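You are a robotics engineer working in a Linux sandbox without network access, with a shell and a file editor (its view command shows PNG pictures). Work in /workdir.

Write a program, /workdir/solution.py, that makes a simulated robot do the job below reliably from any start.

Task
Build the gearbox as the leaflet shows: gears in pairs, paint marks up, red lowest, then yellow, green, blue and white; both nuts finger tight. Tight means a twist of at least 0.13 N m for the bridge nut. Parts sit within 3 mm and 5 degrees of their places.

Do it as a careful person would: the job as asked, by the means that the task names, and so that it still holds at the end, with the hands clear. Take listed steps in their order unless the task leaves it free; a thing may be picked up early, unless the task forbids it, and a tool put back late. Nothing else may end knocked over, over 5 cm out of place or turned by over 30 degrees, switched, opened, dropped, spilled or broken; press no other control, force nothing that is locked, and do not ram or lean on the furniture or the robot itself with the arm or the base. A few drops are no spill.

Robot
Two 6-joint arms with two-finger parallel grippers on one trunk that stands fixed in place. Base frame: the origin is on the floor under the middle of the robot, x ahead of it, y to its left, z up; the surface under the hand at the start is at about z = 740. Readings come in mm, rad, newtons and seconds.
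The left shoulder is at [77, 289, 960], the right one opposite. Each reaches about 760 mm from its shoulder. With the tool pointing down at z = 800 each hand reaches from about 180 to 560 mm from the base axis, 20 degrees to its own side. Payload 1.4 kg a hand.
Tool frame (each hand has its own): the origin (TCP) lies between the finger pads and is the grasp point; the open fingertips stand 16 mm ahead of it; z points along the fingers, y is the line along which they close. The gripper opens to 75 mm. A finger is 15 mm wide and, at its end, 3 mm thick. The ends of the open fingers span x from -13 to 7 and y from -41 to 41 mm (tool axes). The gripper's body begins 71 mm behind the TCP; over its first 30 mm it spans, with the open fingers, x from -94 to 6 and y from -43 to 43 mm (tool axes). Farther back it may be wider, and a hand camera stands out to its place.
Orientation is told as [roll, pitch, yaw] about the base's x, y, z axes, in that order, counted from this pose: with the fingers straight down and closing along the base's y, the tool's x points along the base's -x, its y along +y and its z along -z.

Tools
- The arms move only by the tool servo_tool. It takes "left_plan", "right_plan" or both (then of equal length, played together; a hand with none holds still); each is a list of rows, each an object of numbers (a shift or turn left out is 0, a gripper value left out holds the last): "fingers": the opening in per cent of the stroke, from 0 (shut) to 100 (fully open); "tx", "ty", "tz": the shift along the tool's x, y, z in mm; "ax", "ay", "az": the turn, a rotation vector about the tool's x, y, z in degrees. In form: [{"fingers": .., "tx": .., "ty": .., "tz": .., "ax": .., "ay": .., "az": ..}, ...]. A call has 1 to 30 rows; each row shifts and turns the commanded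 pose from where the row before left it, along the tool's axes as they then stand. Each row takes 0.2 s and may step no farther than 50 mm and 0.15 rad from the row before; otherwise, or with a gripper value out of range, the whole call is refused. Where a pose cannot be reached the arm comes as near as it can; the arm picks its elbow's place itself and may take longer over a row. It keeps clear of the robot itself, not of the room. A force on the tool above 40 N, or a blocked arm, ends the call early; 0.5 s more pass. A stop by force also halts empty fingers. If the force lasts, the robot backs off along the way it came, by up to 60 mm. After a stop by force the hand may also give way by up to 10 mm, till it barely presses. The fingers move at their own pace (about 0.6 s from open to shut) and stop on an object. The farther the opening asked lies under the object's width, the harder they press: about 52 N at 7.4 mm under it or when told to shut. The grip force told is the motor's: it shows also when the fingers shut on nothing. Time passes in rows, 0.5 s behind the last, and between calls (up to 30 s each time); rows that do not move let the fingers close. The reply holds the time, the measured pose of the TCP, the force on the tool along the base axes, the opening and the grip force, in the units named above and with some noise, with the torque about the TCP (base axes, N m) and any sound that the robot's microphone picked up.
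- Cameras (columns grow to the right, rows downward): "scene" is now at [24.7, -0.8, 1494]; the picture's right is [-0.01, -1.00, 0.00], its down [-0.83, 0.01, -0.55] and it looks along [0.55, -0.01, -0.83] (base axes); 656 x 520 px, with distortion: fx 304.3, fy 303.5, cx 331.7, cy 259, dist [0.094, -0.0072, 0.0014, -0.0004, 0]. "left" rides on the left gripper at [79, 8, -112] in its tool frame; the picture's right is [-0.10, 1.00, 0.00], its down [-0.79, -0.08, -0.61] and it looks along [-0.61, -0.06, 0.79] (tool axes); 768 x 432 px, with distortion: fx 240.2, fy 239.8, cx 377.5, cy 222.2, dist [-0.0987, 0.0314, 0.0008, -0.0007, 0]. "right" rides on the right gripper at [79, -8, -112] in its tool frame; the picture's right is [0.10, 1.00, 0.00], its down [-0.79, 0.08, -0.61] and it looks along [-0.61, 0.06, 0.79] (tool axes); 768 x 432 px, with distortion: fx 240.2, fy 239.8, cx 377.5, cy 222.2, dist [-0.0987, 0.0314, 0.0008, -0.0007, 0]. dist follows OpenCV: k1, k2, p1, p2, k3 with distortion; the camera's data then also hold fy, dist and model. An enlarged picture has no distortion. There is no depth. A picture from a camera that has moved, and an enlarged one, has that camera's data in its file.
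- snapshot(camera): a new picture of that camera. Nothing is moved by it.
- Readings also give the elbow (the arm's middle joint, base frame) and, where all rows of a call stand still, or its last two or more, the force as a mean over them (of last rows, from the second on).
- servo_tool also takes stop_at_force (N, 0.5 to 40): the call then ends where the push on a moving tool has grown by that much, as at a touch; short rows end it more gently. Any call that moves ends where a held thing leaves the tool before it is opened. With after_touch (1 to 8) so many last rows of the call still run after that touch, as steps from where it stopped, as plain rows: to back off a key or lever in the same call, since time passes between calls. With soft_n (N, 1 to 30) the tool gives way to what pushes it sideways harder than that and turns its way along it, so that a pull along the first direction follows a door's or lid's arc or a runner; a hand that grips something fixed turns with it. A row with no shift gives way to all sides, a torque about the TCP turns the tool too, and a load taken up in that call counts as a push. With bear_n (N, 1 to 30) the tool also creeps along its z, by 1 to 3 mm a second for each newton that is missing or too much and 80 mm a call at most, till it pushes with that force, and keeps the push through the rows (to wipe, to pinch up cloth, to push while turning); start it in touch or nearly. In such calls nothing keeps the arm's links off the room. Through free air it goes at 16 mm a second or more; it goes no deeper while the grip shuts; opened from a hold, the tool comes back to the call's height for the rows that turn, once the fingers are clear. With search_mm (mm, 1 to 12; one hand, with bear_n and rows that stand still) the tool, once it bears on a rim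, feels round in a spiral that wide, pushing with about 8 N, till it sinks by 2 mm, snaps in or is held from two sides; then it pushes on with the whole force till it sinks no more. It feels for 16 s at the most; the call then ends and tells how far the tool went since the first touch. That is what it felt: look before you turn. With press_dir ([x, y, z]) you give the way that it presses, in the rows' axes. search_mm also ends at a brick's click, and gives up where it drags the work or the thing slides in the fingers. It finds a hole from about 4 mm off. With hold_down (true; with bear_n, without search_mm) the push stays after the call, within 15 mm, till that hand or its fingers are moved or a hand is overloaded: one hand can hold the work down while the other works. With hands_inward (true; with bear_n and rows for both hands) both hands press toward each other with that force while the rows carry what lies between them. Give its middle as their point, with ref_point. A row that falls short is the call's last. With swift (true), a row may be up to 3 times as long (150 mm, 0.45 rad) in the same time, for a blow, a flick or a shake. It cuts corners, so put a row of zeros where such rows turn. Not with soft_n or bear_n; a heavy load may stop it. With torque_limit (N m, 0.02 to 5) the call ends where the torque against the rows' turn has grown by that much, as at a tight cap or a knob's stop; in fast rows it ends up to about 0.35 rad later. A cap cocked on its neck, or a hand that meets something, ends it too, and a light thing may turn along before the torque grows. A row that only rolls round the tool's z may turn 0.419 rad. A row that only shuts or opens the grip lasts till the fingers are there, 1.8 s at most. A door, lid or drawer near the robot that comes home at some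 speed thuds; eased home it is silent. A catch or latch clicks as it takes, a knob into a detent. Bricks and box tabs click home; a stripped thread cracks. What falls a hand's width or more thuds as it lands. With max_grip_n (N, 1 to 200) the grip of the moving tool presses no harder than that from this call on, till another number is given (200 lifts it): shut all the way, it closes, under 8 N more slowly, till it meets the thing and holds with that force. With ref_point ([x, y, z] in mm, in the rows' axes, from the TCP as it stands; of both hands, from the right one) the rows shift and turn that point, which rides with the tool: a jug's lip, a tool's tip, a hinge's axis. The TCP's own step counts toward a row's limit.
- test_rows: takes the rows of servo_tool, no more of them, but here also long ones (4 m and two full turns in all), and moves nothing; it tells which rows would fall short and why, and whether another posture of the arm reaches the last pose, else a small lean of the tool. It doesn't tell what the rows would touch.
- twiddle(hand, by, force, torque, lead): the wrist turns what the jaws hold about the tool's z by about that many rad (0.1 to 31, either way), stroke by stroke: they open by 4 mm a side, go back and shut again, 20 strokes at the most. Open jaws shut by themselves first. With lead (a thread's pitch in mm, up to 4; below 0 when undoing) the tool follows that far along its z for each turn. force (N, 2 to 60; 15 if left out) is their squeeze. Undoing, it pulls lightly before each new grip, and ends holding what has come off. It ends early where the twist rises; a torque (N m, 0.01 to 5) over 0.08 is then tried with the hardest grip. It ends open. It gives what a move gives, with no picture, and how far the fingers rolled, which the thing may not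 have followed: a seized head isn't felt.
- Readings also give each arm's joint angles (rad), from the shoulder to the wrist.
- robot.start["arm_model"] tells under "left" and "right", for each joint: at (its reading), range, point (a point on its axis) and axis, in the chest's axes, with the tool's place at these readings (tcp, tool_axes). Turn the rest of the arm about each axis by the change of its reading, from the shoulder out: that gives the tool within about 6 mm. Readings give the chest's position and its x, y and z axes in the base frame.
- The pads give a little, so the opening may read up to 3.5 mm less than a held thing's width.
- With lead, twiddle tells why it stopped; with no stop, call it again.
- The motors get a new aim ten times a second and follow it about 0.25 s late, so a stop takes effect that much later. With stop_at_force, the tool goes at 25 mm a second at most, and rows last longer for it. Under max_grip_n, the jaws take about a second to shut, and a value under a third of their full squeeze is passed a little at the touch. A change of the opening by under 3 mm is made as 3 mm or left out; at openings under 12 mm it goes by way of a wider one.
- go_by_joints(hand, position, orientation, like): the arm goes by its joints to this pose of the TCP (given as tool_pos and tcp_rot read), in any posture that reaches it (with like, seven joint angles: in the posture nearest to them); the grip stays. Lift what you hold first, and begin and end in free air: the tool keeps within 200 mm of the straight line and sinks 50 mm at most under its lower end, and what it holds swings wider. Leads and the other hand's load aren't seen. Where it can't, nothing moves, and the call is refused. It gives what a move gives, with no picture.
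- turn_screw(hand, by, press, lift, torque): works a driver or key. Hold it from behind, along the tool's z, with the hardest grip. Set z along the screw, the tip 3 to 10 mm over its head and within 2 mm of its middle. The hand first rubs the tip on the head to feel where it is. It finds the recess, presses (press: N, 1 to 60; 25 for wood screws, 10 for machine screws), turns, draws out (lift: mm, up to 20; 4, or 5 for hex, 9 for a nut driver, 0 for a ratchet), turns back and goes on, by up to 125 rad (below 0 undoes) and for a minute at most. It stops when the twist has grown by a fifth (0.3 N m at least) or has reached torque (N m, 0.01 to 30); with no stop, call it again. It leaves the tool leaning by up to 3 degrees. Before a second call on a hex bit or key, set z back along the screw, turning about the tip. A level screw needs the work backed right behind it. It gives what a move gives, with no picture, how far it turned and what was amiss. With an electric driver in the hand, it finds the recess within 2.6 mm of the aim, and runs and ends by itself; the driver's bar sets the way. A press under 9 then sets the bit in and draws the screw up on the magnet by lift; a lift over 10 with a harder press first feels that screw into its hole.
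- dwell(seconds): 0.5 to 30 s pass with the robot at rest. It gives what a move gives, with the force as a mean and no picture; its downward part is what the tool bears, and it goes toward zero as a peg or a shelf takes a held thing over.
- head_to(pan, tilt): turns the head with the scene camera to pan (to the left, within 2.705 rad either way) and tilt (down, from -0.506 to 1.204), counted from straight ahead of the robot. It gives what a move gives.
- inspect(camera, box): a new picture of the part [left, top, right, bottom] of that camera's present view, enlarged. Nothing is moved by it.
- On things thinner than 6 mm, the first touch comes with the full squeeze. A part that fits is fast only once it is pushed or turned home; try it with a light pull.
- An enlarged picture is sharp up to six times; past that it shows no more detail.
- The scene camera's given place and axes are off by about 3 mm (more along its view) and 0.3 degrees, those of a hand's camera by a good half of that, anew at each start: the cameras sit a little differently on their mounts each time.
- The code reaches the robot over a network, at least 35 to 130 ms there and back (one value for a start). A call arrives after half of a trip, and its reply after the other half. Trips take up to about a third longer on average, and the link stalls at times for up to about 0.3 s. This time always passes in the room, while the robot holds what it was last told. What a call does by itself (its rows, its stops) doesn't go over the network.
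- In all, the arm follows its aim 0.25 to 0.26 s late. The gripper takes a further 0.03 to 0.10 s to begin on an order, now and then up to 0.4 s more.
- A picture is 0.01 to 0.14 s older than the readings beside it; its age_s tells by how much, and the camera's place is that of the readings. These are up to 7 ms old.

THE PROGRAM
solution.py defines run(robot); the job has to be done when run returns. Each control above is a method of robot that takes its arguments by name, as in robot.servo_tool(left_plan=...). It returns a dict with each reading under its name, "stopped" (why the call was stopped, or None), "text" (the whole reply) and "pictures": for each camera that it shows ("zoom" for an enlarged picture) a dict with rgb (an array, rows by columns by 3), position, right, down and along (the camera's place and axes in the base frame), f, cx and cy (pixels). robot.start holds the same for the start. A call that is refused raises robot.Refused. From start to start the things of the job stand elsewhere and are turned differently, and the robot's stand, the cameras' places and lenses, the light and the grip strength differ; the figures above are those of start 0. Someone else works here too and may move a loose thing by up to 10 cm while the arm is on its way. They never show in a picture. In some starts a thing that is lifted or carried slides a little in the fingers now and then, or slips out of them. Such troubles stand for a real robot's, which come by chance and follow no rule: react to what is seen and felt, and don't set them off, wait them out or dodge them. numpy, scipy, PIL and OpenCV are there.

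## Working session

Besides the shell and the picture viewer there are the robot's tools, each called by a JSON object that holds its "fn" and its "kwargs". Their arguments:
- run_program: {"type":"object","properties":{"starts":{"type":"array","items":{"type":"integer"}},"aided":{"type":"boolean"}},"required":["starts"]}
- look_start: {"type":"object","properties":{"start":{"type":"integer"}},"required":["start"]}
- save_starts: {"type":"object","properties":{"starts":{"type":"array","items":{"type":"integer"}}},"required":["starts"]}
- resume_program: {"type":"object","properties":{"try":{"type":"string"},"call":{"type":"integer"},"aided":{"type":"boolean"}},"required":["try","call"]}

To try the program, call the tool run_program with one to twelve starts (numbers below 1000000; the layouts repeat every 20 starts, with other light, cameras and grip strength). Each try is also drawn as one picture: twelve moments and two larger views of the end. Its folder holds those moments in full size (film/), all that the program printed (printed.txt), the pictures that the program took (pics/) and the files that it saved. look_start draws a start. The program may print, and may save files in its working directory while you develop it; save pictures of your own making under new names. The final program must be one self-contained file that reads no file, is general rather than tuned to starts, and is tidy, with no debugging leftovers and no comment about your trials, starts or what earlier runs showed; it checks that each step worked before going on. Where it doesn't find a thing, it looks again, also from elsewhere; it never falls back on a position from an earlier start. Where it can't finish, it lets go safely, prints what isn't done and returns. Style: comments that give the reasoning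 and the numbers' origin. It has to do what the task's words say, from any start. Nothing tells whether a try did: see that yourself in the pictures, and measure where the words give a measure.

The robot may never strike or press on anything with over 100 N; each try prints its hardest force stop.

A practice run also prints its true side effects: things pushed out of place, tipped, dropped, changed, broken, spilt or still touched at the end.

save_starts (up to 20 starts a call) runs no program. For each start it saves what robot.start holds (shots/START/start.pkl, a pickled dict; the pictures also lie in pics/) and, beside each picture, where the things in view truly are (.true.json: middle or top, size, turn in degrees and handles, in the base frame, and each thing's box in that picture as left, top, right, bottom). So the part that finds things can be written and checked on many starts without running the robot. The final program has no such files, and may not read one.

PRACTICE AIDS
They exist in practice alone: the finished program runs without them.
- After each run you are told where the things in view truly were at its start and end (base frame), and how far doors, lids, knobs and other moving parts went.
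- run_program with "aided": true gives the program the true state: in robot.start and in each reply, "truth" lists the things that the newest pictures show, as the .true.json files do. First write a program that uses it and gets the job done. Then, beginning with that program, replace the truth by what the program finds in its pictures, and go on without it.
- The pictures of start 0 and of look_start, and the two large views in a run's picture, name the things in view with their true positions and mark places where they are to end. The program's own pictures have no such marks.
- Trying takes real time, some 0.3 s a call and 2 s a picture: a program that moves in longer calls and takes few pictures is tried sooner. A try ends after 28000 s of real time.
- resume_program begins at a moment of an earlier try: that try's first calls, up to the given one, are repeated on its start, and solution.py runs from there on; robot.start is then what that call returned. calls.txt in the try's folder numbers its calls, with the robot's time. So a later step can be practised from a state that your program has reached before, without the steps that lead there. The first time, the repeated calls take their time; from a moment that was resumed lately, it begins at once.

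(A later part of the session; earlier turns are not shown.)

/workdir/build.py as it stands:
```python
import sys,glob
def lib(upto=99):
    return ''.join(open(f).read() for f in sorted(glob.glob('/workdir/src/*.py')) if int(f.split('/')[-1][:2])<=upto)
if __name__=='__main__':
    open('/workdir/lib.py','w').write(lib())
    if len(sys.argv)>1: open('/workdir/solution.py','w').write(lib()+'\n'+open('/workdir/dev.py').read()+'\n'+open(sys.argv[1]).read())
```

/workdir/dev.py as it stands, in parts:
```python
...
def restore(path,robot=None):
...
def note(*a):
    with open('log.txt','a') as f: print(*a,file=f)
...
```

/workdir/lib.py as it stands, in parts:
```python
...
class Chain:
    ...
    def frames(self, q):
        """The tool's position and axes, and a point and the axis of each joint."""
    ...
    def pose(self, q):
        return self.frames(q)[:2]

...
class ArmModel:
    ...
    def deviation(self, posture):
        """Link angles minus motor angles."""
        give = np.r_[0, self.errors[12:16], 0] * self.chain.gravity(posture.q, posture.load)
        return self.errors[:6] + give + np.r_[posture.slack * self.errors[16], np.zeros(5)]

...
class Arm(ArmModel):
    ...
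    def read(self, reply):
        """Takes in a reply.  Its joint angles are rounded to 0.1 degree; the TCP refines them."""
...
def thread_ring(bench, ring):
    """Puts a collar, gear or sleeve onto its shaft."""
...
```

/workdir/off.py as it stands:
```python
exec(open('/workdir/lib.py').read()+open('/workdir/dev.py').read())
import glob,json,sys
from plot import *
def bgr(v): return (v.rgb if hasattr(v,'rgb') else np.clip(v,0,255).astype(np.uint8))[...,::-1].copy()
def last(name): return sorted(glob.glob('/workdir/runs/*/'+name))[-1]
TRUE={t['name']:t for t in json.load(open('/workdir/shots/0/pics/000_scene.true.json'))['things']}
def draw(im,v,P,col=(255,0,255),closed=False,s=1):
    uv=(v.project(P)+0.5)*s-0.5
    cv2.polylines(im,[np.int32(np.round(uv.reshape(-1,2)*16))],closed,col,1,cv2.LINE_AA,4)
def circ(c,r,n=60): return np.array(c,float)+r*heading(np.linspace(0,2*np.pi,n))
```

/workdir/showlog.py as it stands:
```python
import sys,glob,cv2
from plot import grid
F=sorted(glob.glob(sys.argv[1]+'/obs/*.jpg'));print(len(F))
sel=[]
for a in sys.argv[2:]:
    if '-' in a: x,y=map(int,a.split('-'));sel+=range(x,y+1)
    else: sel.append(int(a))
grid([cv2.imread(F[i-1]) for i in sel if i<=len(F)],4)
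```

{"fn": "run_program", "kwargs": {"starts": [24,27,28,29]}}

```text
start 24: the program crashed; ended at 259 s after 185 calls; force stops 0; side effects: thick collar is still touched; picture: runs/029_start24/film.png
truly, at the start (base frame, mm): thin gear shaft middle [590.0, 225.0, 829.0], turned -90.0 degrees; small thrust collar middle [360.0, 65.0, 756.0], turned -90.0 degrees; red marked bright gear middle [495.0, 240.0, 761.0], turned -90.0 degrees; yellow marked bright gear middle [375.0, 150.0, 761.0], turned -90.0 degrees; green marked bright gear middle [585.0, 150.0, 761.0], turned -90.0 degrees; blue marked bright gear middle [485.0, 160.0, 761.0], turned -90.0 degrees; white marked bright gear middle [390.0, 250.0, 761.0], turned -90.0 degrees; small shaft sleeve middle [355.0, 0.0, 758.0], turned -90.0 degrees; thick gear shaft middle [590.0, -295.0, 829.0], turned -90.0 degrees; large thrust collar middle [360.0, -125.0, 756.0], turned -90.0 degrees; red marked dark gear middle [375.0, -225.0, 761.0], turned -90.0 degrees; yellow marked dark gear middle [510.0, -355.0, 761.0], turned -90.0 degrees; green marked dark gear middle [490.0, -235.0, 761.0], turned -90.0 degrees; blue marked dark gear middle [395.0, -345.0, 761.0], turned -90.0 degrees; white marked dark gear middle [587.0, -210.0, 761.0], turned -90.0 degrees; large shaft sleeve middle [355.0, -60.0, 758.0], turned -90.0 degrees
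truly, at the end (base frame, mm): thin gear shaft middle [475.0, 8.0, 834.0], turned -118.0 degrees; small thrust collar middle [474.0, 8.0, 786.0], turned -147.0 degrees; red marked bright gear middle [495.0, 240.0, 761.0], turned -90.0 degrees; yellow marked bright gear middle [375.0, 150.0, 761.0], turned -90.0 degrees; green marked bright gear middle [585.0, 150.0, 761.0], turned -90.0 degrees; blue marked bright gear middle [485.0, 160.0, 761.0], turned -90.0 degrees; white marked bright gear middle [390.0, 250.0, 761.0], turned -90.0 degrees; small shaft sleeve middle [355.0, 0.0, 758.0], turned -90.0 degrees; thick gear shaft middle [475.0, -54.0, 834.0], turned -58.0 degrees; large thrust collar middle [535.0, -23.0, 942.0], turned -148.0 degrees; red marked dark gear middle [375.0, -225.0, 761.0], turned -90.0 degrees; yellow marked dark gear middle [510.0, -355.0, 761.0], turned -90.0 degrees; green marked dark gear middle [490.0, -235.0, 761.0], turned -90.0 degrees; blue marked dark gear middle [395.0, -345.0, 761.0], turned -90.0 degrees; white marked dark gear middle [587.0, -210.0, 761.0], turned -90.0 degrees; large shaft sleeve middle [355.0, -60.0, 758.0], turned -90.0 degrees
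large collar the right hand finds no free way
[156.5   91.05 195.58] 36.5
Traceback (most recent call last):
  File "solution.py", line 1800, in work
    step(bench, part)
    ~~~~^^^^^^^^^^^^^
  File "solution.py", line 1524, in thread_ring
    bench.travel(arm, *vantage(bench, arm, shaft.pose.p + high * UP, R, halo(shaft.pose.p, shaft.bore + 4)))
    ~~~~~~~~~~~~^^^^^^^^^^^^^^^^^^^^^^^^^^^^^^^^^^^^^^^^^^^^^^^^^^^^^^^^^^^^^^^^^^^^^^^^^^^^^^^^^^^^^^^^^^^^
  File "solution.py", line 1233, in travel
    arm.follow(route(arm, p, R, max(arm.gap, opening or 0), *self.around(arm)), opening, learn)
               ~~~~~^^^^^^^^^^^^^^^^^^^^^^^^^^^^^^^^^^^^^^^^^^^^^^^^^^^^^^^^^^
  File "solution.py", line 1163, in route
    raise Trouble(f"the {arm.name} hand finds no free way")
<run_path>.Trouble: the right hand finds no free way

During handling of the above exception, another exception occurred:

Traceback (most recent call last):
  File "solution.py", line 1791, in run
    work(bench, steps)
    ~~~~^^^^^^^^^^^^^^
  File "solution.py", line 1807, in work
    withdraw(bench, arm)
    ~~~~~~~~^^^^^^^^^^^^
  File "solution.py", line 1775, in withdraw
    bench.travel(arm, *arm.held.tool_for(point + HOVER * UP, UP, R))
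    ~~~~~~~~~~~~^^^^^^^^^^^^^^^^^^^^^^^^^^^^^^^^^^^^^^^^^^^^^^^^^^^^
  File "solution.py", line 1233, in travel
    arm.follow(route(arm, p, R, max(arm.gap, opening or 0), *self.around(arm)), opening, learn)
               ~~~~~^^^^^^^^^^^^^^^^^^^^^^^^^^^^^^^^^^^^^^^^^^^^^^^^^^^^^^^^^^
  File "solution.py", line 1163, in route
    raise Trouble(f"the {arm.name} hand finds no free way")
<run_path>.Trouble: the right hand finds no free way

start 27: the program crashed; ended at 1370 s after 775 calls; force stops 0; side effects: none; picture: runs/029_start27/film.png
truly, at the start (base frame, mm): thin gear shaft middle [590.0, 225.0, 829.0], turned -90.0 degrees; small thrust collar middle [360.0, 65.0, 756.0], turned -90.0 degrees; red marked bright gear middle [495.0, 240.0, 761.0], turned -90.0 degrees; yellow marked bright gear middle [375.0, 150.0, 761.0], turned -90.0 degrees; green marked bright gear middle [585.0, 150.0, 761.0], turned -90.0 degrees; blue marked bright gear middle [485.0, 160.0, 761.0], turned -90.0 degrees; white marked bright gear middle [390.0, 250.0, 761.0], turned -90.0 degrees; small shaft sleeve middle [355.0, 0.0, 758.0], turned -90.0 degrees; thick gear shaft middle [590.0, -295.0, 829.0], turned -90.0 degrees; large thrust collar middle [360.0, -125.0, 756.0], turned -90.0 degrees; red marked dark gear middle [375.0, -225.0, 761.0], turned -90.0 degrees; yellow marked dark gear middle [510.0, -355.0, 761.0], turned -90.0 degrees; green marked dark gear middle [490.0, -235.0, 761.0], turned -90.0 degrees; blue marked dark gear middle [395.0, -345.0, 761.0], turned -90.0 degrees; white marked dark gear middle [587.0, -210.0, 761.0], turned -90.0 degrees; large shaft sleeve middle [355.0, -60.0, 758.0], turned -90.0 degrees
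truly, at the end (base frame, mm): thin gear shaft middle [476.0, 8.0, 834.0], turned -117.0 degrees; small thrust collar middle [476.0, 7.0, 786.0], turned -59.0 degrees; red marked bright gear middle [476.0, 8.0, 799.0], turned -88.0 degrees; yellow marked bright gear middle [476.0, 8.0, 818.0], turned -71.0 degrees; green marked bright gear middle [475.0, 8.0, 837.0], turned -80.0 degrees; blue marked bright gear middle [475.0, 8.0, 856.0], turned -81.0 degrees; white marked bright gear middle [475.0, 8.0, 875.0], turned -102.0 degrees; small shaft sleeve middle [475.0, 8.0, 891.0], turned -114.0 degrees; thick gear shaft middle [475.0, -54.0, 834.0], turned -59.0 degrees; large thrust collar middle [475.0, -54.0, 786.0], turned -33.0 degrees; red marked dark gear middle [475.0, -54.0, 799.0], turned -102.0 degrees; yellow marked dark gear middle [476.0, -54.0, 818.0], turned -23.0 degrees; green marked dark gear middle [475.0, -54.0, 837.0], turned -39.0 degrees; blue marked dark gear middle [475.0, -54.0, 856.0], turned -23.0 degrees; white marked dark gear middle [475.0, -54.0, 875.0], turned -40.0 degrees; large shaft sleeve middle [475.0, -54.0, 891.0], turned -99.0 degrees
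blue bright gear the blue bright gear is not where it was
[-9.42  1.93 46.14] 45.9
second nut the fingers did not get hold of the second nut
[0.08 1.02 5.25] 20.7
Traceback (most recent call last):
  File "solution.py", line 1800, in work
    step(bench, part)
    ~~~~^^^^^^^^^^^^^
  File "solution.py", line 1748, in fit_nut
    regrip(arm, nut, lean, yaw)
    ~~~~~~^^^^^^^^^^^^^^^^^^^^^
  File "solution.py", line 1733, in regrip
    raise Trouble(f"the fingers did not get hold of the {nut.name}")
<run_path>.Trouble: the fingers did not get hold of the second nut

During handling of the above exception, another exception occurred:

Traceback (most recent call last):
  File "solution.py", line 1791, in run
    work(bench, steps)
    ~~~~^^^^^^^^^^^^^^
  File "solution.py", line 1808, in work
    bench.survey([part])
    ~~~~~~~~~~~~^^^^^^^^
  File "solution.py", line 1211, in survey
    raise Trouble("not found: " + ", ".join(part.name for part in missing))
<run_path>.Trouble: not found: second nut

start 28: the program ran to its end; ended at 1348 s after 740 calls; force stops 0; side effects: none; picture: runs/029_start28/film.png
truly, at the start (base frame, mm): thin gear shaft middle [590.0, 225.0, 829.0], turned -90.0 degrees; small thrust collar middle [360.0, 65.0, 756.0], turned -90.0 degrees; red marked bright gear middle [495.0, 240.0, 761.0], turned -90.0 degrees; yellow marked bright gear middle [375.0, 150.0, 761.0], turned -90.0 degrees; green marked bright gear middle [585.0, 150.0, 761.0], turned -90.0 degrees; blue marked bright gear middle [485.0, 160.0, 761.0], turned -90.0 degrees; white marked bright gear middle [390.0, 250.0, 761.0], turned -90.0 degrees; small shaft sleeve middle [355.0, 0.0, 758.0], turned -90.0 degrees; thick gear shaft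 middle [590.0, -295.0, 829.0], turned -90.0 degrees; large thrust collar middle [360.0, -125.0, 756.0], turned -90.0 degrees; red marked dark gear middle [375.0, -225.0, 761.0], turned -90.0 degrees; yellow marked dark gear middle [510.0, -355.0, 761.0], turned -90.0 degrees; green marked dark gear middle [490.0, -235.0, 761.0], turned -90.0 degrees; blue marked dark gear middle [395.0, -345.0, 761.0], turned -90.0 degrees; white marked dark gear middle [587.0, -210.0, 761.0], turned -90.0 degrees; large shaft sleeve middle [355.0, -60.0, 758.0], turned -90.0 degrees
truly, at the end (base frame, mm): thin gear shaft middle [475.0, 8.0, 834.0], turned -118.0 degrees; small thrust collar middle [475.0, 8.0, 786.0], turned -59.0 degrees; red marked bright gear middle [475.0, 8.0, 799.0], turned -132.0 degrees; yellow marked bright gear middle [475.0, 8.0, 818.0], turned -114.0 degrees; green marked bright gear middle [475.0, 8.0, 837.0], turned -124.0 degrees; blue marked bright gear middle [475.0, 8.0, 856.0], turned -121.0 degrees; white marked bright gear middle [475.0, 8.0, 875.0], turned -131.0 degrees; small shaft sleeve middle [475.0, 8.0, 891.0], turned -79.0 degrees; thick gear shaft middle [475.0, -54.0, 834.0], turned -59.0 degrees; large thrust collar middle [475.0, -54.0, 786.0], turned -105.0 degrees; red marked dark gear middle [475.0, -54.0, 799.0], turned -30.0 degrees; yellow marked dark gear middle [475.0, -54.0, 818.0], turned -81.0 degrees; green marked dark gear middle [475.0, -54.0, 837.0], turned -97.0 degrees; blue marked dark gear middle [475.0, -53.0, 856.0], turned -9.0 degrees; white marked dark gear middle [475.0, -54.0, 875.0], turned -26.0 degrees; large shaft sleeve middle [475.0, -54.0, 891.0], turned -128.0 degrees
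done

start 29: the program ran to its end; ended at 1253 s after 796 calls; force stops 0; side effects: none; picture: runs/029_start29/film.png
truly, at the start (base frame, mm): thin gear shaft middle [590.0, 225.0, 829.0], turned -90.0 degrees; small thrust collar middle [360.0, 65.0, 756.0], turned -90.0 degrees; red marked bright gear middle [495.0, 240.0, 761.0], turned -90.0 degrees; yellow marked bright gear middle [375.0, 150.0, 761.0], turned -90.0 degrees; green marked bright gear middle [585.0, 150.0, 761.0], turned -90.0 degrees; blue marked bright gear middle [485.0, 160.0, 761.0], turned -90.0 degrees; white marked bright gear middle [390.0, 250.0, 761.0], turned -90.0 degrees; small shaft sleeve middle [355.0, 0.0, 758.0], turned -90.0 degrees; thick gear shaft middle [590.0, -295.0, 829.0], turned -90.0 degrees; large thrust collar middle [360.0, -125.0, 756.0], turned -90.0 degrees; red marked dark gear middle [375.0, -225.0, 761.0], turned -90.0 degrees; yellow marked dark gear middle [510.0, -355.0, 761.0], turned -90.0 degrees; green marked dark gear middle [490.0, -235.0, 761.0], turned -90.0 degrees; blue marked dark gear middle [395.0, -345.0, 761.0], turned -90.0 degrees; white marked dark gear middle [587.0, -210.0, 761.0], turned -90.0 degrees; large shaft sleeve middle [355.0, -60.0, 758.0], turned -90.0 degrees
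truly, at the end (base frame, mm): thin gear shaft middle [475.0, 8.0, 834.0], turned -119.0 degrees; small thrust collar middle [475.0, 8.0, 786.0], turned -54.0 degrees; red marked bright gear middle [475.0, 8.0, 799.0], turned -116.0 degrees; yellow marked bright gear middle [475.0, 8.0, 818.0], turned -114.0 degrees; green marked bright gear middle [475.0, 8.0, 837.0], turned -124.0 degrees; blue marked bright gear middle [476.0, 8.0, 856.0], turned -122.0 degrees; white marked bright gear middle [476.0, 7.0, 875.0], turned -103.0 degrees; small shaft sleeve middle [476.0, 8.0, 891.0], turned -22.0 degrees; thick gear shaft middle [475.0, -54.0, 834.0], turned -59.0 degrees; large thrust collar middle [475.0, -54.0, 786.0], turned -33.0 degrees; red marked dark gear middle [475.0, -54.0, 799.0], turned -44.0 degrees; yellow marked dark gear middle [475.0, -54.0, 818.0], turned -9.0 degrees; green marked dark gear middle [476.0, -54.0, 837.0], turned -25.0 degrees; blue marked dark gear middle [476.0, -54.0, 856.0], turned -22.0 degrees; white marked dark gear middle [475.0, -54.0, 875.0], turned -26.0 degrees; large shaft sleeve middle [475.0, -54.0, 891.0], turned -171.0 degrees
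red bright gear the fingers did not get hold of the red bright gear
[-2.29  1.63 11.03] 0.0
second nut the fingers did not get hold of the second nut
[-0.79  2.59 14.11] 0.0
second nut the second nut is not where it was
[ 2.17  1.43 56.18] 33.1
second nut the second nut is not where it was
[-1.06 -0.17 50.17] 33.1
second nut the second nut is not where it was
[-1.88 -0.9  44.7 ] 33.1
not done: second nut
```

```bash
cd /workdir; echo ---24; tail -22 runs/029_start24/log.txt | cut -c1-150; echo ---27; grep -n TROUBLE -B8 -A3 runs/029_start27/log.txt | cut -c1-150; echo ---29;  grep -n TROUBLE -B6 -A2 runs/029_start29/log.txt | cut -c1-150
```

```text
---24
line_up 0.5 at 17
   lower err [0.45 0.87 0.21] rot [0.1  0.02 0.15] F [6.2 5.5 1. ] gap 31.5
   lower err [0.82 0.07 0.41] rot [ 0.12 -0.26 -0.07] F [-4.8 -4.4 -1.4] gap 31.5
  obs 37 0.54 [484.03  15.71 789.19] d [-1.25 -0.31 -0.52] [-0.06  0.06 -0.  ] t 221
seated [-1.25 -0.31 -0.52]
== large collar 44
checkpoint cp226
plan right 6.4 lean 0.15 yaws [ 0.31 -0.69]
  obs 38 0.52 [ 367.4  -117.37  759.93] d [ 0.25  1.56 -0.13] [-0.11  0.31  0.  ] t 230
   at err [-0.62  0.66  0.19] rot [-0.02  0.11  0.2 ] F [-0.1  0.6  3.6] gap 54.6
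  obs 39 0.70 [ 367.14 -117.84  783.74] d [-0.27 -0.42  0.09] [-0.55  1.07 -0.17] t 236
held large collar [ 0.05 -0.08 -0.11] [ 0.1   0.9  -0.04] gap 36.5
vantage [ 20. -10.   0.]
  obs 40 0.35 [494.76 -43.79 912.84] d [9.97 2.75 0.84] [ 0.59  0.69 -0.01] t 240
  obs 41 0.53 [489.45 -67.76 938.11] d [-2.94 -1.07 -2.42] [ -0.09   0.75 -57.03] t 240
held large collar [ 0.41 -0.06 -0.73] [-0.52  0.09  0.04] gap 36.5
line_up 2.2 at 12
   lower err [-4.17 -1.34 16.92] rot [ 0.32 -0.11  0.01] F [6.2 3.5 7. ] gap 36.5
vantage [ 10. -20.  10.]
TROUBLE the right hand finds no free way
checkpoint cp255
at [523.9  -26.32 955.51] from [ 367.4  -117.37  759.93] gap 36.5
---27
192-   lower err [-0.22  0.04  0.51] rot [0.03 0.05 0.15] F [ 4.9  3.1 -0.9] gap 34.3
193-   lower err [-0.16 -0.01  4.68] rot [ 0.18 -0.15 -0.04] F [ 2.2  1.4 -0.2] gap 34.3
194-  obs 72 0.71 [475.09 -50.15 846.54] d [-0.23  0.12 -0.17] [0.03 0.01 0.  ] t 450
195-seated [-0.23  0.12 -0.17]
196-== blue bright gear 78
197-checkpoint cp455
198-plan left 7.0 lean 0.45 yaws [-0.32 -0.1 ]
199-  obs 73 0.11 [497.39 166.57 771.91] d [12.59  4.33  0.7 ] [0.   0.04 0.  ] t 460
200:TROUBLE the blue bright gear is not where it was
201-checkpoint cp461
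202-at [475.38 164.17 817.35] from [484.8  162.24 771.21] gap 45.9
203-== blue bright gear 79
--
493-stroke 120 [ 0.02 -0.09  0.03] 16.0 None
494-  obs 175 0.77 [ 475.88 -127.03  924.4 ] d [ 0.27 -0.06 -0.08] [ 0.07 -0.05 20.81] t 1332
495-nut [-0.66 -1.75 -1.6 ] [ 0.07 -0.05 20.81]
496-stroke 120 [0.05 0.13 0.12] 16.0 None
497-  obs 176 0.76 [ 475.93 -127.1   923.83] d [ 0.06 -0.07 -0.07] [ -0.13  -0.05 -98.89] t 1347
498-nut [-0.6  -1.82 -2.17] [ -0.13  -0.05 -98.89]
499-stroke 11 [-0.02 -0.02 -0.11] 16.0 stopped in row 3 (right hand): the torque grew by the amount asked; the commanded pose is now the measured one
500-  obs 177 0.79 [ 475.96 -127.79  923.7 ] d [ 0.03 -0.69 -0.08] [  -0.13   -0.05 -110.05] t 1352
501:TROUBLE the fingers did not get hold of the second nut
502-checkpoint cp1354
503-at [ 476.04 -126.77  928.96] from [ 475.96 -127.79  923.7 ] gap 20.7
---29
99-seated [-0.57 -0.85 -0.01]
100-== red bright gear 44
101-checkpoint cp242
102-plan left 2.8 lean 0.35 yaws [-0.15 -0.88]
103-  obs 43 0.63 [493.02 240.34 770.07] d [-1.21  0.45 -1.06] [ 0.04  0.23 -0.  ] t 246
104-   at err [0.43 0.94 0.87] rot [-0.01 -0.06  0.11] F [-1.3  0.   0.9] gap 45.7
105:TROUBLE the fingers did not get hold of the red bright gear
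106-checkpoint cp250
107-at [490.72 241.97 781.1 ] from [493.02 240.34 770.07] gap 0.0
--
456-nut [-1.37 -0.35  4.2 ] [  0.45  -0.06 141.28]
457-stroke 120 [0.   0.07 0.12] 15.8 None
458-  obs 162 0.83 [ 475.87 -128.55  929.59] d [ 0.46  0.13 -0.11] [ 0.18  0.26 21.23] t 1156
459-nut [-0.91 -0.22  3.59] [ 0.18  0.26 21.23]
460-stroke 121 [ 0.02 -0.05  0.09] 15.8 None
461-  obs 163 0.86 [ 475.82 -128.62  929.27] d [-0.05 -0.07  0.18] [ -0.18   0.18 -99.35] t 1171
462:TROUBLE the fingers did not get hold of the second nut
463-checkpoint cp1173
464-at [ 475.03 -126.03  943.38] from [ 475.82 -128.62  929.27] gap 0.0
465-== second nut 126
466-checkpoint cp1188
467-plan right 0.15 [ 0.   45.84]
468-plan right 8.5 lean 0.35 yaws [0.35 1.05]
469-  obs 164 0.06 [ 616.   -174.37  766.  ] d [17.17 -2.22  1.  ] [-0.04 -0.04 19.93] t 1194
470:TROUBLE the second nut is not where it was
471-checkpoint cp1195
472-at [ 601.   -170.72  821.17] from [ 598.83 -172.15  764.99] gap 33.1
473-== second nut 130
474-checkpoint cp1209
475-plan right 0.15 [ 0.   45.84]
476-plan right 8.5 lean 0.35 yaws [0.34 1.05]
477-  obs 165 0.06 [ 612.28 -164.79  765.88] d [13.6   7.26  0.89] [ 0.   -0.01 19.87] t 1215
478:TROUBLE the second nut is not where it was
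479-checkpoint cp1216
480-at [ 597.62 -172.22  815.16] from [ 598.68 -172.05  764.99] gap 33.1
481-== second nut 135
482-checkpoint cp1233
483-plan right 0.15 [ 0.   45.84]
484-plan right 8.5 lean 0.35 yaws [0.5  1.05]
485-  obs 166 0.07 [ 618.05 -161.02  765.81] d [11.66  2.    0.8 ] [-0.02 -0.03 28.89] t 1238
486:TROUBLE the second nut is not where it was
487-checkpoint cp1239
488-at [ 604.5  -163.92  809.7 ] from [ 606.39 -163.02  765.  ] gap 33.1
```

```bash
cd /workdir; sed -n 107,120p runs/029_start29/log.txt | cut -c1-150; grep -n -E ' 11(4|5|6|7)[0-9]\.' runs/029_start29/calls.txt | cut -c1-260 | head -20; ls runs/029_start29; python3 showlog.py runs/029_start24 36 37 38 39 40 41
```

```text
at [490.72 241.97 781.1 ] from [493.02 240.34 770.07] gap 0.0
== red bright gear 46
checkpoint cp260
plan left 2.8 lean 0.35 yaws [-0.29 -0.88]
  obs 44 0.63 [468.49 287.73 770.15] d [-0.89  0.27 -0.83] [-0.09  0.09 -0.  ] t 264
   at err [0.52 0.18 0.29] rot [-0.11 -0.19 -0.03] F [ 0.7 -0.4  2.3] gap 46.1
  obs 45 0.72 [466.86 287.27 790.12] d [-0.35 -0.59 -0.32] [-0.05  0.77 -0.04] t 269
held red bright gear [ 0.14 -0.84 -0.14] [ 0.16  0.25 -0.07] gap 28.8
vantage [  0. -20.  10.]
  obs 46 0.70 [475.18   7.48 912.03] d [-1.23 -1.36  0.03] [ 0.07  0.83 -0.  ] t 273
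  obs 47 0.63 [463.31  -5.22 959.74] d [ 0.05 -0.14  0.22] [ -0.14  -0.1  -33.81] t 273
held red bright gear [-0.09 -0.02  0.2 ] [-0.02  0.11  0.  ] gap 28.8
line_up 0.7 at 30
   lower err [ 0.24  0.2  -1.53] rot [0.39 0.45 0.13] F [ 7.3 -5.5  2.3] gap 28.8
684:684 1140.0 s inspect
685:685 1141.0 s servo_tool
686:686 1150.0 s servo_tool
687:687 1151.0 s servo_tool
688:688 1156.3 s servo_tool
689:689 1156.4 s inspect
690:690 1157.4 s servo_tool
691:691 1164.4 s servo_tool
692:692 1165.4 s servo_tool
693:693 1170.8 s servo_tool
694:694 1170.8 s inspect
695:695 1171.9 s servo_tool
696:696 1173.0 s dwell
697:697 1174.5 s dwell
698:698 1175.4 s servo_tool
699:699 1176.8 s servo_tool
calls.txt
cp117.pkl
cp1173.pkl
cp1188.pkl
cp1195.pkl
cp1209.pkl
cp1216.pkl
cp1233.pkl
cp1239.pkl
cp154.pkl
cp182.pkl
cp212.pkl
cp242.pkl
cp250.pkl
cp260.pkl
cp289.pkl
cp321.pkl
cp350.pkl
cp385.pkl
cp423.pkl
cp457.pkl
cp493.pkl
cp524.pkl
cp556.pkl
cp587.pkl
cp616.pkl
cp646.pkl
cp689.pkl
cp993.pkl
film
film.png
log.txt
obs
pics
printed.txt
solution.py
41
```

View /workdir/pics/m.png

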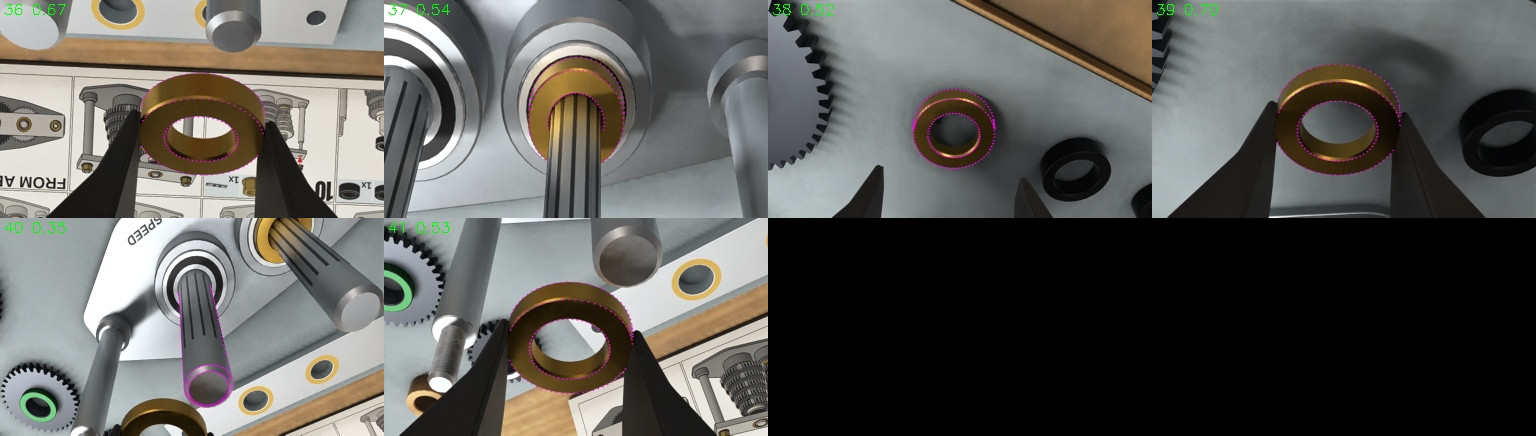

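```bash
cd /workdir; grep -n -E "obs (2[0-9]|3[0-9]) |==|held" runs/029_start24/log.txt | cut -c1-130 | head -40; ls runs/029_start24/pics | tail -8; python3 - <<'E'
import cv2,glob
a=cv2.imread('runs/029_start24/obs/040.jpg');f=sorted(glob.glob('runs/029_start24/pics/*.png'))[-2];b=cv2.imread(f);print(f,b.shape)
cv2.imwrite('pics/m.png',cv2.hconcat([cv2.resize(a,None,fx=2,fy=2,interpolation=cv2.INTER_CUBIC)[:b.shape[0],:b.shape[1]],b[:2*a.shape[0],:2*a.shape[1]]]))
E
```

```text
34:== thin shaft 32
41:  obs 20 0.37 [600.87 232.31 948.59] d [ 2.94  0.94 -1.22] [-0.11 -3.11  0.11] t 136
42:  obs 21 0.76 [598.3  230.52 794.3 ] d [-10.99  -1.5    0.49] [-0.89  0.17  0.19] t 136
43:held thin shaft [-0.31  1.4   0.73] [ 0.8 -0.3 -0.5] gap 16.4
44:  obs 22 0.62 [482.46  14.38 781.44] d [-0.78  0.89 -0.55] [ 0.09  0.14 -0.  ] t 144
45:  obs 23 0.57 [481.84  13.25 972.88] d [ 0.18 -0.03 -0.24] [  0.36   0.42 -26.58] t 144
46:  obs 24 0.81 [481.68  13.96 817.79] d [ 0.71 -0.49 -0.1 ] [  0.26   0.19 -26.59] t 144
47:held thin shaft [-0.09  0.1   0.58] [-0.02  0.02  0.02] gap 16.4
51:  obs 25 0.67 [484.25  15.76 911.46] d [1.8  1.38 0.02] [-0.54  0.72 -0.  ] t 153
52:== thick shaft 37
55:  obs 26 0.72 [ 600.85 -288.31  907.03] d [4.45 1.45 0.01] [-0.37  0.05 -0.  ] t 162
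57:  obs 27 0.62 [ 603.99 -286.93  955.72] d [-0.71  0.16 -0.55] [-0.66 -0.55  0.11] t 168
58:  obs 28 0.65 [ 605.37 -288.62  800.75] d [-0.12  0.11  0.01] [-0.62 -0.52  0.11] t 168
59:held thick shaft [ 0.38 -0.03  0.39] [ 0.41  0.92 -0.16] gap 21.4
60:  obs 29 0.64 [482.28 -48.09 781.54] d [-0.71  0.48 -0.44] [-0.04  0.15 -0.  ] t 175
61:  obs 30 0.63 [486.34 -46.85 975.94] d [-0.28  0.01 -0.25] [ 0.16 -0.57 31.47] t 175
62:  obs 31 0.57 [488.3  -45.38 820.91] d [ 0.62  0.67 -0.03] [ 0.32 -0.82 31.48] t 175
63:held thick shaft [0.17 0.04 0.11] [-0.03 -0.05  0.01] gap 21.4
67:  obs 32 0.66 [484.79 -46.54 912.07] d [2.51 1.56 0.52] [-0.35  0.65 -0.  ] t 188
68:== small collar 41
71:  obs 33 0.58 [368.    72.68 759.47] d [ 0.08  2.04 -0.51] [-0.33  0.16 -0.  ] t 198
73:  obs 34 0.77 [368.26  71.78 778.6 ] d [ 0.23 -0.5  -0.77] [-0.86  1.44 -0.14] t 204
74:held small collar [-0.28 -0.16  0.67] [-0.74  0.75  0.21] gap 31.5
76:  obs 35 0.63 [485.28  16.02 911.71] d [ 1.02  0.26 -0.29] [-0.47  1.26 -0.  ] t 209
77:  obs 36 0.67 [482.43   7.75 952.55] d [ 0.13  0.02 -0.01] [  0.76  -0.15 -57.33] t 209
78:held small collar [-0.08  0.03  0.15] [-0.17 -0.04  0.07] gap 31.5
82:  obs 37 0.54 [484.03  15.71 789.19] d [-1.25 -0.31 -0.52] [-0.06  0.06 -0.  ] t 221
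84:== large collar 44
87:  obs 38 0.52 [ 367.4  -117.37  759.93] d [ 0.25  1.56 -0.13] [-0.11  0.31  0.  ] t 230
89:  obs 39 0.70 [ 367.14 -117.84  783.74] d [-0.27 -0.42  0.09] [-0.55  1.07 -0.17] t 236
90:held large collar [ 0.05 -0.08 -0.11] [ 0.1   0.9  -0.04] gap 36.5
94:held large collar [ 0.41 -0.06 -0.73] [-0.52  0.09  0.04] gap 36.5
189_zoom.json
189_zoom.png
195_zoom.json
195_zoom.png
197_zoom.json
197_zoom.png
198_zoom.json
198_zoom.png
runs/029_start24/pics/197_zoom.png (435, 768, 3)
```

View /workdir/pics/m.png

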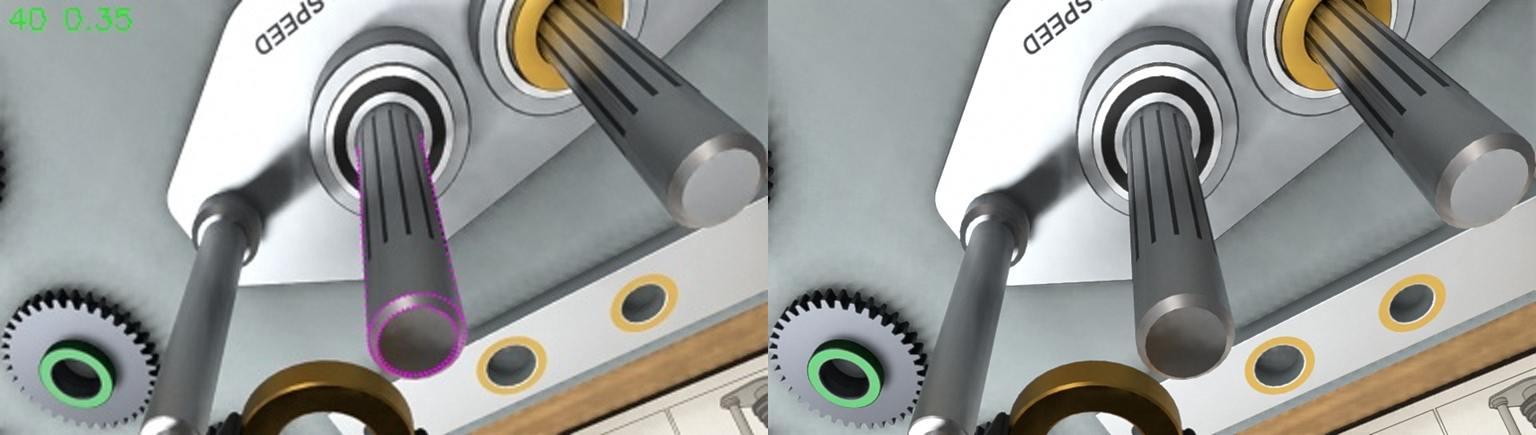

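```bash
cd /workdir; cat > t38.py <<'E'
exec(open('off.py').read())
b=restore('runs/029_start24/cp255.pkl');a=b.arms[1]
np.set_printoptions(precision=3)
print('q',a.posture.q,'\naim',a.aim,'\nbias',a.bias,'\nerr',np.degrees(a.errors[:6]),a.errors[6:],'\nlim',a.chain.limits.T)
print(a.p,a.goal[0],a.reply['text'])
print(a.chain.pose(a.aim)[0],a.chain.pose(a.posture.q)[0])
for f in sorted(glob.glob('runs/029_start24/pics/*.json'))[-3:]: print(f,open(f).read()[:600])
E
python3 t38.py; tail -32 runs/029_start24/calls.txt | tr '\n' ';'
```

```text
q [0.532 0.907 0.576 1.331 1.747 1.189] 
aim [0.526 0.937 0.522 1.485 1.749 1.187] 
bias [-0.001 -0.003 -0.004  0.04   0.     0.   ] 
err [-3.33   0.615  0.731  5.103 -1.069  0.98 ] [-1.144 -1.079  0.287 -0.003 -0.003  0.     0.     0.     0.01   0.009  0.003] 
lim [[-2.583 -1.536  0.035 -1.536  0.035 -2.059]
 [ 3.019  2.059  3.054  1.536  3.107  2.059]]
[523.904 -26.318 955.507] [494.665 -43.451 951.292] clock: 252.3
left_tool_pos: [261.6, 441.0, 1004.0]
left_tcp_rot: [-0.031, -0.304, 0.018]
left_ft_force: [-0.3, -1.3, -0.7]
left_torque: [0.02, -0.02, 0.04]
left_finger_gap: 27.3
left_gripper_force: 0.1
left_joint angles: [-0.646, -0.171, 0.0, 1.871, 1.211, 1.368, -0.611]
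left_elbow: [40.0, 284.9, 1219.9]
right_tool_pos: [511.2, -21.6, 967.0]
right_tcp_rot: [0.25, -0.278, -0.721]
right_ft_force: [-12.1, -7.9, -9.0]
right_torque: [0.51, -0.82, 0.02]
right_finger_gap: 36.5
right_gripper_force: 56.2
right_joint angles: [0.532, 0.908, 0.0, 0.576, 1.33, 1.747, 1.189]
right_elbow: [256.0, -184.0, 1123.0]
right joints allow a turn about the tool's z of: [0.873, 0.0]
chest position: [-0.0, 0.0, 960.0]
chest axes: [[1.0, 0.0, 0.0], [0.0, 1.0, 0.0], [0.0, 0.0, 1.0]]
head pan, tilt: [0.0, 1.0]
[488.339 -38.84  960.186] [511.237 -21.576 966.99 ]
runs/029_start24/pics/195_zoom.json {"position": [261.6, -153.1, 883.4], "right": [-0.4175, 0.9086, -0.0122], "down": [0.5392, 0.2586, 0.8015], "along": [0.7314, 0.3281, -0.5979], "f": 955.8, "cx": 365.2, "cy": 355.3, "age_s": 0.042}
runs/029_start24/pics/197_zoom.json {"position": [388.8, -14.3, 1046.5], "right": [0.5267, 0.8462, 0.0815], "down": [0.4982, -0.3849, 0.777], "along": [0.6887, -0.3686, -0.6243], "f": 670.1, "cx": 322.4, "cy": 519.9, "age_s": 0.021}
runs/029_start24/pics/198_zoom.json {"position": [387.5, -15.0, 1043.8], "right": [0.5282, 0.8463, 0.0704], "down": [0.5067, -0.3805, 0.7736], "along": [0.6814, -0.3729, -0.6298], "f": 955.8, "cx": 365.2, "cy": 355.3, "age_s": 0.05}
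154 213.1 s servo_tool;155 215.5 s servo_tool;156 217.2 s servo_tool;157 218.3 s servo_tool;158 219.1 s servo_tool;159 220.8 s servo_tool;160 220.9 s inspect;161 225.6 s servo_tool;162 226.7 s dwell;163 230.4 s servo_tool;164 230.5 s inspect;165 232.1 s servo_tool;166 233.3 s servo_tool;167 234.7 s servo_tool;168 236.2 s servo_tool;169 236.3 s inspect;170 240.4 s servo_tool;171 240.6 s inspect;172 240.8 s inspect;173 242.3 s servo_tool;174 243.1 s servo_tool;175 244.0 s servo_tool;176 244.8 s servo_tool;177 245.9 s servo_tool;178 246.7 s servo_tool;179 247.5 s servo_tool;180 248.4 s servo_tool;181 250.7 s servo_tool;182 252.3 s servo_tool;183 255.8 s dwell;184 257.4 s dwell;185 258.7 s servo_tool;
```

```bash
cd /workdir; ls runs/029_start24/film; cat >> t38.py <<'E'
tcp,R,pts,ax=a.links.frames(a.posture.q+a.deviation(a.posture));print(pts,'\n',(pts-tcp)@R,'\n',a.deviation(a.posture))
E
python3 t38.py | tail -14;  python3 - <<'E'
import cv2,glob
F=sorted(glob.glob('runs/029_start24/film/*'));I=[cv2.imread(f) for f in F[-3:]];print([i.shape for i in I],F[-3:])
a=I[0];cv2.imwrite('pics/m.png',cv2.resize(a[100:400,180:560],None,fx=2.5,fy=2.5,interpolation=cv2.INTER_CUBIC))
E
```

```text
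00_0s.png
01_31s.png
02_42s.png
03_60s.png
04_80s.png
05_90s.png
06_117s.png
07_133s.png
08_162s.png
09_198s.png
10_221s.png
11_259s.png
runs/029_start24/pics/198_zoom.json {"position": [387.5, -15.0, 1043.8], "right": [0.5282, 0.8463, 0.0704], "down": [0.5067, -0.3805, 0.7736], "along": [0.6814, -0.3729, -0.6298], "f": 955.8, "cx": 365.2, "cy": 355.3, "age_s": 0.05}
[[  94.14  -291.963  922.293]
 [ 111.269 -281.687  963.222]
 [ 292.188 -175.518 1123.497]
 [ 500.375  -54.473 1198.466]
 [ 547.159  -28.014 1134.005]
 [ 522.761  -48.892 1091.918]] 
 [[ 155.275 -477.254  -66.968]
 [ 140.04  -453.228 -102.533]
 [  38.389 -237.301 -215.378]
 [ -54.848   -4.191 -239.477]
 [ -58.111   36.854 -166.343]
 [ -44.008   -0.025 -131.08 ]] 
 [-0.055  0.013  0.015  0.097 -0.019  0.017]
[(400, 640, 3), (400, 640, 3), (400, 640, 3)] ['runs/029_start24/film/09_198s.png', 'runs/029_start24/film/10_221s.png', 'runs/029_start24/film/11_259s.png']
```

View /workdir/pics/m.png

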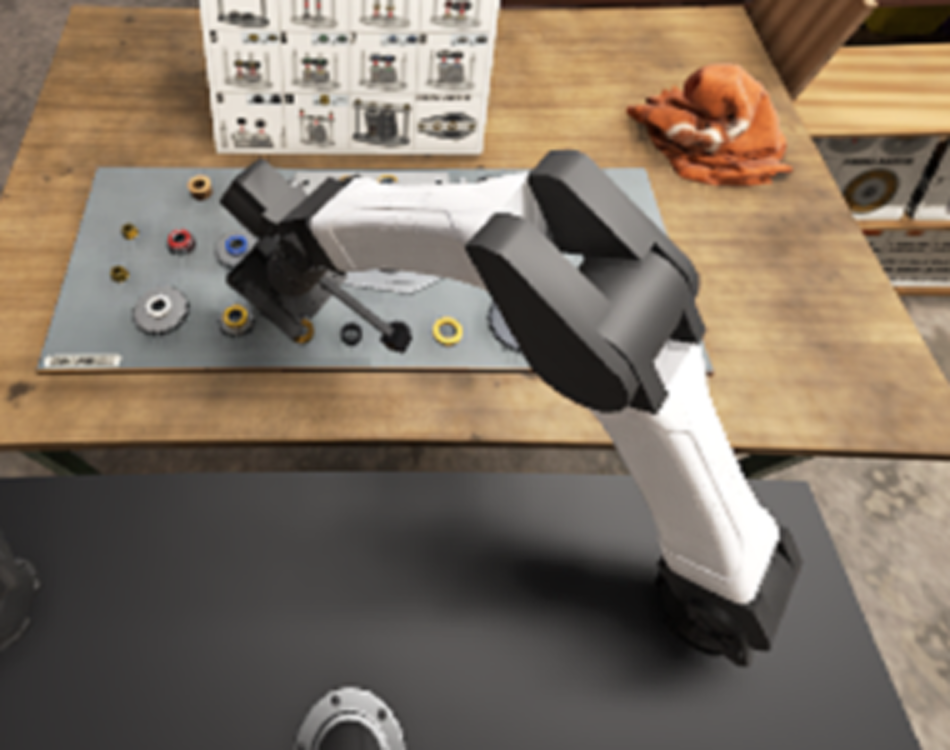

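```bash
cd /workdir; cat >> dev.py <<'E'
def trace():
    old=Arm.play
    def play(a,rows,**o):
        try: old(a,rows,**o)
        finally:
            extra=[l for l in a.reply['text'].split('\n') if not l.startswith(('right_','left_','chest','head','clock'))]
            note('     play',len(rows),'q',np.round(a.posture.q,2),'aim-q',np.round(1e3*(a.aim-a.posture.q)),'bias',np.round(1e3*a.bias),'err',a.p-a.goal[0],'F',a.force,a.gap,extra)
    Arm.play=play
E
cat > e18.py <<'E'
def run(robot):
    b=restore('/workdir/runs/029_start24/cp226.pkl',robot);trace()
    try: thread_ring(b,b.kit.rings[1])
    except Trouble as t: print(t)
E
python3 build.py e18.py
```

```text
(no output)
```

{"fn": "resume_program", "kwargs": {"try": "029_start24", "call": 162}}

```text
start 24: the program ran to its end; ended at 257 s after 21 calls; force stops 0; side effects: none; picture: runs/030_start24/film.png
truly, at the start (base frame, mm): thin gear shaft middle [590.0, 225.0, 829.0], turned -90.0 degrees; small thrust collar middle [360.0, 65.0, 756.0], turned -90.0 degrees; red marked bright gear middle [495.0, 240.0, 761.0], turned -90.0 degrees; yellow marked bright gear middle [375.0, 150.0, 761.0], turned -90.0 degrees; green marked bright gear middle [585.0, 150.0, 761.0], turned -90.0 degrees; blue marked bright gear middle [485.0, 160.0, 761.0], turned -90.0 degrees; white marked bright gear middle [390.0, 250.0, 761.0], turned -90.0 degrees; small shaft sleeve middle [355.0, 0.0, 758.0], turned -90.0 degrees; thick gear shaft middle [590.0, -295.0, 829.0], turned -90.0 degrees; large thrust collar middle [360.0, -125.0, 756.0], turned -90.0 degrees; red marked dark gear middle [375.0, -225.0, 761.0], turned -90.0 degrees; yellow marked dark gear middle [510.0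, -355.0, 761.0], turned -90.0 degrees; green marked dark gear middle [490.0, -235.0, 761.0], turned -90.0 degrees; blue marked dark gear middle [395.0, -345.0, 761.0], turned -90.0 degrees; white marked dark gear middle [587.0, -210.0, 761.0], turned -90.0 degrees; large shaft sleeve middle [355.0, -60.0, 758.0], turned -90.0 degrees
truly, at the end (base frame, mm): thin gear shaft middle [475.0, 8.0, 834.0], turned -118.0 degrees; small thrust collar middle [474.0, 8.0, 786.0], turned -147.0 degrees; red marked bright gear middle [495.0, 240.0, 761.0], turned -90.0 degrees; yellow marked bright gear middle [375.0, 150.0, 761.0], turned -90.0 degrees; green marked bright gear middle [585.0, 150.0, 761.0], turned -90.0 degrees; blue marked bright gear middle [485.0, 160.0, 761.0], turned -90.0 degrees; white marked bright gear middle [390.0, 250.0, 761.0], turned -90.0 degrees; small shaft sleeve middle [355.0, 0.0, 758.0], turned -90.0 degrees; thick gear shaft middle [475.0, -54.0, 834.0], turned -58.0 degrees; large thrust collar middle [475.0, -54.0, 786.0], turned -144.0 degrees; red marked dark gear middle [375.0, -225.0, 761.0], turned -90.0 degrees; yellow marked dark gear middle [510.0, -355.0, 761.0], turned -90.0 degrees; green marked dark gear middle [490.0, -235.0, 761.0], turned -90.0 degrees; blue marked dark gear middle [395.0, -345.0, 761.0], turned -90.0 degrees; white marked dark gear middle [587.0, -210.0, 761.0], turned -90.0 degrees; large shaft sleeve middle [355.0, -60.0, 758.0], turned -90.0 degrees
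```

```bash
cd /workdir; cut -c1-330 runs/030_start24/log.txt
```

```text
plan right 6.4 lean 0.15 yaws [ 0.31 -0.69]
     play 14 q [0.56 0.41 2.03 0.43 1.61 0.22] aim-q [  6.  13. -13.  -2.   6.   4.] bias [  2. -11.   4.  -6.  -1.  -1.] err [-0.49 -0.2   1.79] F [-4.3 -4.6  0.2] 54.6 ["right joints allow a turn about the tool's z of: [1.92, -2.269]"]
  obs 1 0.55 [ 367.45 -117.08  760.06] d [0.29 1.86 0.  ] [-0.05  0.3   0.  ] t 230
     play 4 q [0.57 0.48 2.04 0.35 1.61 0.22] aim-q [ 5. 14.  2. -6.  7.  6.] bias [ 2. -2. -3. -1.  1. -1.] err [0.15 0.66 1.79] F [0.4 0.  2.7] 54.6 ["right joints allow a turn about the tool's z of: [1.92, -2.269]"]
     play 3 q [0.57 0.52 2.05 0.31 1.61 0.22] aim-q [ 2. 11.  2. -4.  9.  5.] bias [ 2.  2. -3. -1.  2.  1.] err [-0.03  0.65 -0.23] F [-0.1  0.1  2.2] 54.6 ["right joints allow a turn about the tool's z of: [1.92, -2.443]"]
   at err [-0.03  0.65 -0.23] rot [0.18 0.02 0.03] F [-0.1  0.1  2.2] gap 54.6
     play 1 q [0.57 0.52 2.05 0.31 1.62 0.22] aim-q [ 2. 10. -1.  1.  6.  4.] bias [ 2.  2. -3. -1.  2.  1.] err [ 0.1   0.25 -0.98] F [-0.3 -1.   1.8] 36.5 ["right joints allow a turn about the tool's z of: [1.92, -2.443]"]
     play 4 q [0.56 0.45 2.03 0.39 1.62 0.22] aim-q [ -2. -14. -15.  12.   1.  -2.] bias [ 2.  2. -3. -1.  2.  1.] err [-0.08 -0.09 -2.06] F [-0.8  0.  -2.8] 36.5 ["right joints allow a turn about the tool's z of: [1.92, -2.269]"]
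  obs 2 0.67 [ 366.84 -117.69  783.83] d [-0.35 -0.46 -0.15] [-0.67  1.26  0.13] t 236
held large collar [ 0.12 -0.13  0.11] [ 0.16  1.05 -0.06] gap 36.5
vantage [ 10. -20.  10.]
     play 16 q [0.5  0.72 0.87 1.35 1.74 1.16] aim-q [ -6.  16. -24.  11.   5.   7.] bias [ 2.  0. -5.  2.  2.  1.] err [-1.7   1.28  0.65] F [-8.3 -5.2 -3.8] 36.5 ["right joints allow a turn about the tool's z of: [0.873, -0.698]"]
  obs 3 0.66 [486.24 -45.04 911.55] d [ 1.45  1.5  -0.45] [-0.53  0.84  0.  ] t 241
  obs 4 0.55 [477.8  -66.82 952.87] d [-0.02  0.02  0.21] [  0.25  -0.12 -57.17] t 241
held large collar [ 0.01 -0.02 -0.11] [-0.06 -0.09  0.01] gap 36.5
     play 2 q [0.54 0.83 0.74 1.38 1.74 1.19] aim-q [  5.  12. -15.  12.   5.   8.] bias [ -1.   5. -11.   5.   2.   2.] err [ 1.98 -0.11  0.91] F [-8.7 -6.4 -4.6] 36.5 ["right joints allow a turn about the tool's z of: [0.698, -0.349]"]
     play 1 q [0.54 0.83 0.77 1.36 1.74 1.19] aim-q [  4. -21.  13. -14.   1.   9.] bias [ 1.  5. -9.  7.  2.  3.] err [-0.43 -0.47 -1.89] F [6.8 4.  1.6] 36.5 ["right joints allow a turn about the tool's z of: [0.698, -0.524]"]
     play 1 q [0.54 0.82 0.8  1.34 1.75 1.2 ] aim-q [  1. -17.  -0.  -6.   1.   6.] bias [ 1. -3.  1. -2.  2.  4.] err [-0.49 -0.6  -1.91] F [6.7 4.7 2.3] 36.5 ["right joints allow a turn about the tool's z of: [0.698, -0.524]"]
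     play 1 q [0.54 0.82 0.8  1.34 1.74 1.2 ] aim-q [  1. -19.   3.  -8.  -3.  -1.] bias [ 1. -4. -2. -1.  2.  3.] err [-0.18 -0.12 -0.9 ] F [6.  3.4 1.3] 36.5 ["right joints allow a turn about the tool's z of: [0.698, -0.698]"]
line_up 0.3 at 17
     play 9 q [0.54 0.8  0.93 1.22 1.75 1.2 ] aim-q [  0. -22.  13. -13.  -1.   7.] bias [ 1. -5. -2. -1.  2.  3.] err [0.78 0.53 0.74] F [11.3  6.   3.2] 36.5 ["right joints allow a turn about the tool's z of: [0.698, -3.316]"]
   lower err [0.78 0.53 0.74] rot [-0.07 -0.1   0.04] F [11.3  6.   3.2] gap 36.5
     play 5 q [0.54 0.81 1.09 1.06 1.74 1.2 ] aim-q [-4. -2.  3. -7. -3.  3.] bias [ 1. -5. -2. -1.  2.  3.] err [-0.17  0.05 -1.92] F [4.8 2.2 1.1] 36.5 ["right joints allow a turn about the tool's z of: [0.698, -3.316]"]
   lower err [-0.17  0.05 -1.92] rot [-0.08  0.17 -0.2 ] F [4.8 2.2 1.1] gap 36.5
     play 1 q [0.54 0.81 1.09 1.06 1.75 1.2 ] aim-q [-3. -2.  2. -7. -3.  4.] bias [ 1. -5. -2. -1.  2.  3.] err [-0.29 -0.05 -1.94] F [-1.2  0.2  0.1] 47.5 ["right joints allow a turn about the tool's z of: [0.698, -3.316]"]
     play 1 q [0.54 0.81 1.09 1.07 1.75 1.2 ] aim-q [ -2. -18.  -2.  -4.  -0.  -4.] bias [ 1. -5. -2. -1.  2.  3.] err [-0.52 -0.57 -1.12] F [ 2.7  0.8 -1.1] 47.5 ["right joints allow a turn about the tool's z of: [0.698, -3.316]"]
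     play 5 q [0.54 0.81 0.79 1.35 1.75 1.2 ] aim-q [ -5.  13. -17.  10.  -2.  -3.] bias [ 1. -5. -2. -1.  2.  3.] err [-0.45  0.48  1.48] F [-7.6 -4.7 -3.4] 47.5 ["right joints allow a turn about the tool's z of: [0.698, -0.524]"]
  obs 5 0.47 [485.66 -44.92 789.33] d [-0.58  0.12 -0.22] [ 0.02  0.03 -0.  ] t 252
seated [-0.58  0.12 -0.22]
     play 17 q [-0.74 -0.22  1.92  1.1   1.4  -0.75] aim-q [ -6.   6.  -9.   5. -13.  -2.] bias [ 1. -5. -2. -1.  2.  3.] err [-0.42 -0.68  0.01] F [ 0.   3.  -2.6] 47.5 ["right joints allow a turn about the tool's z of: [2.967, -1.222]"]
```

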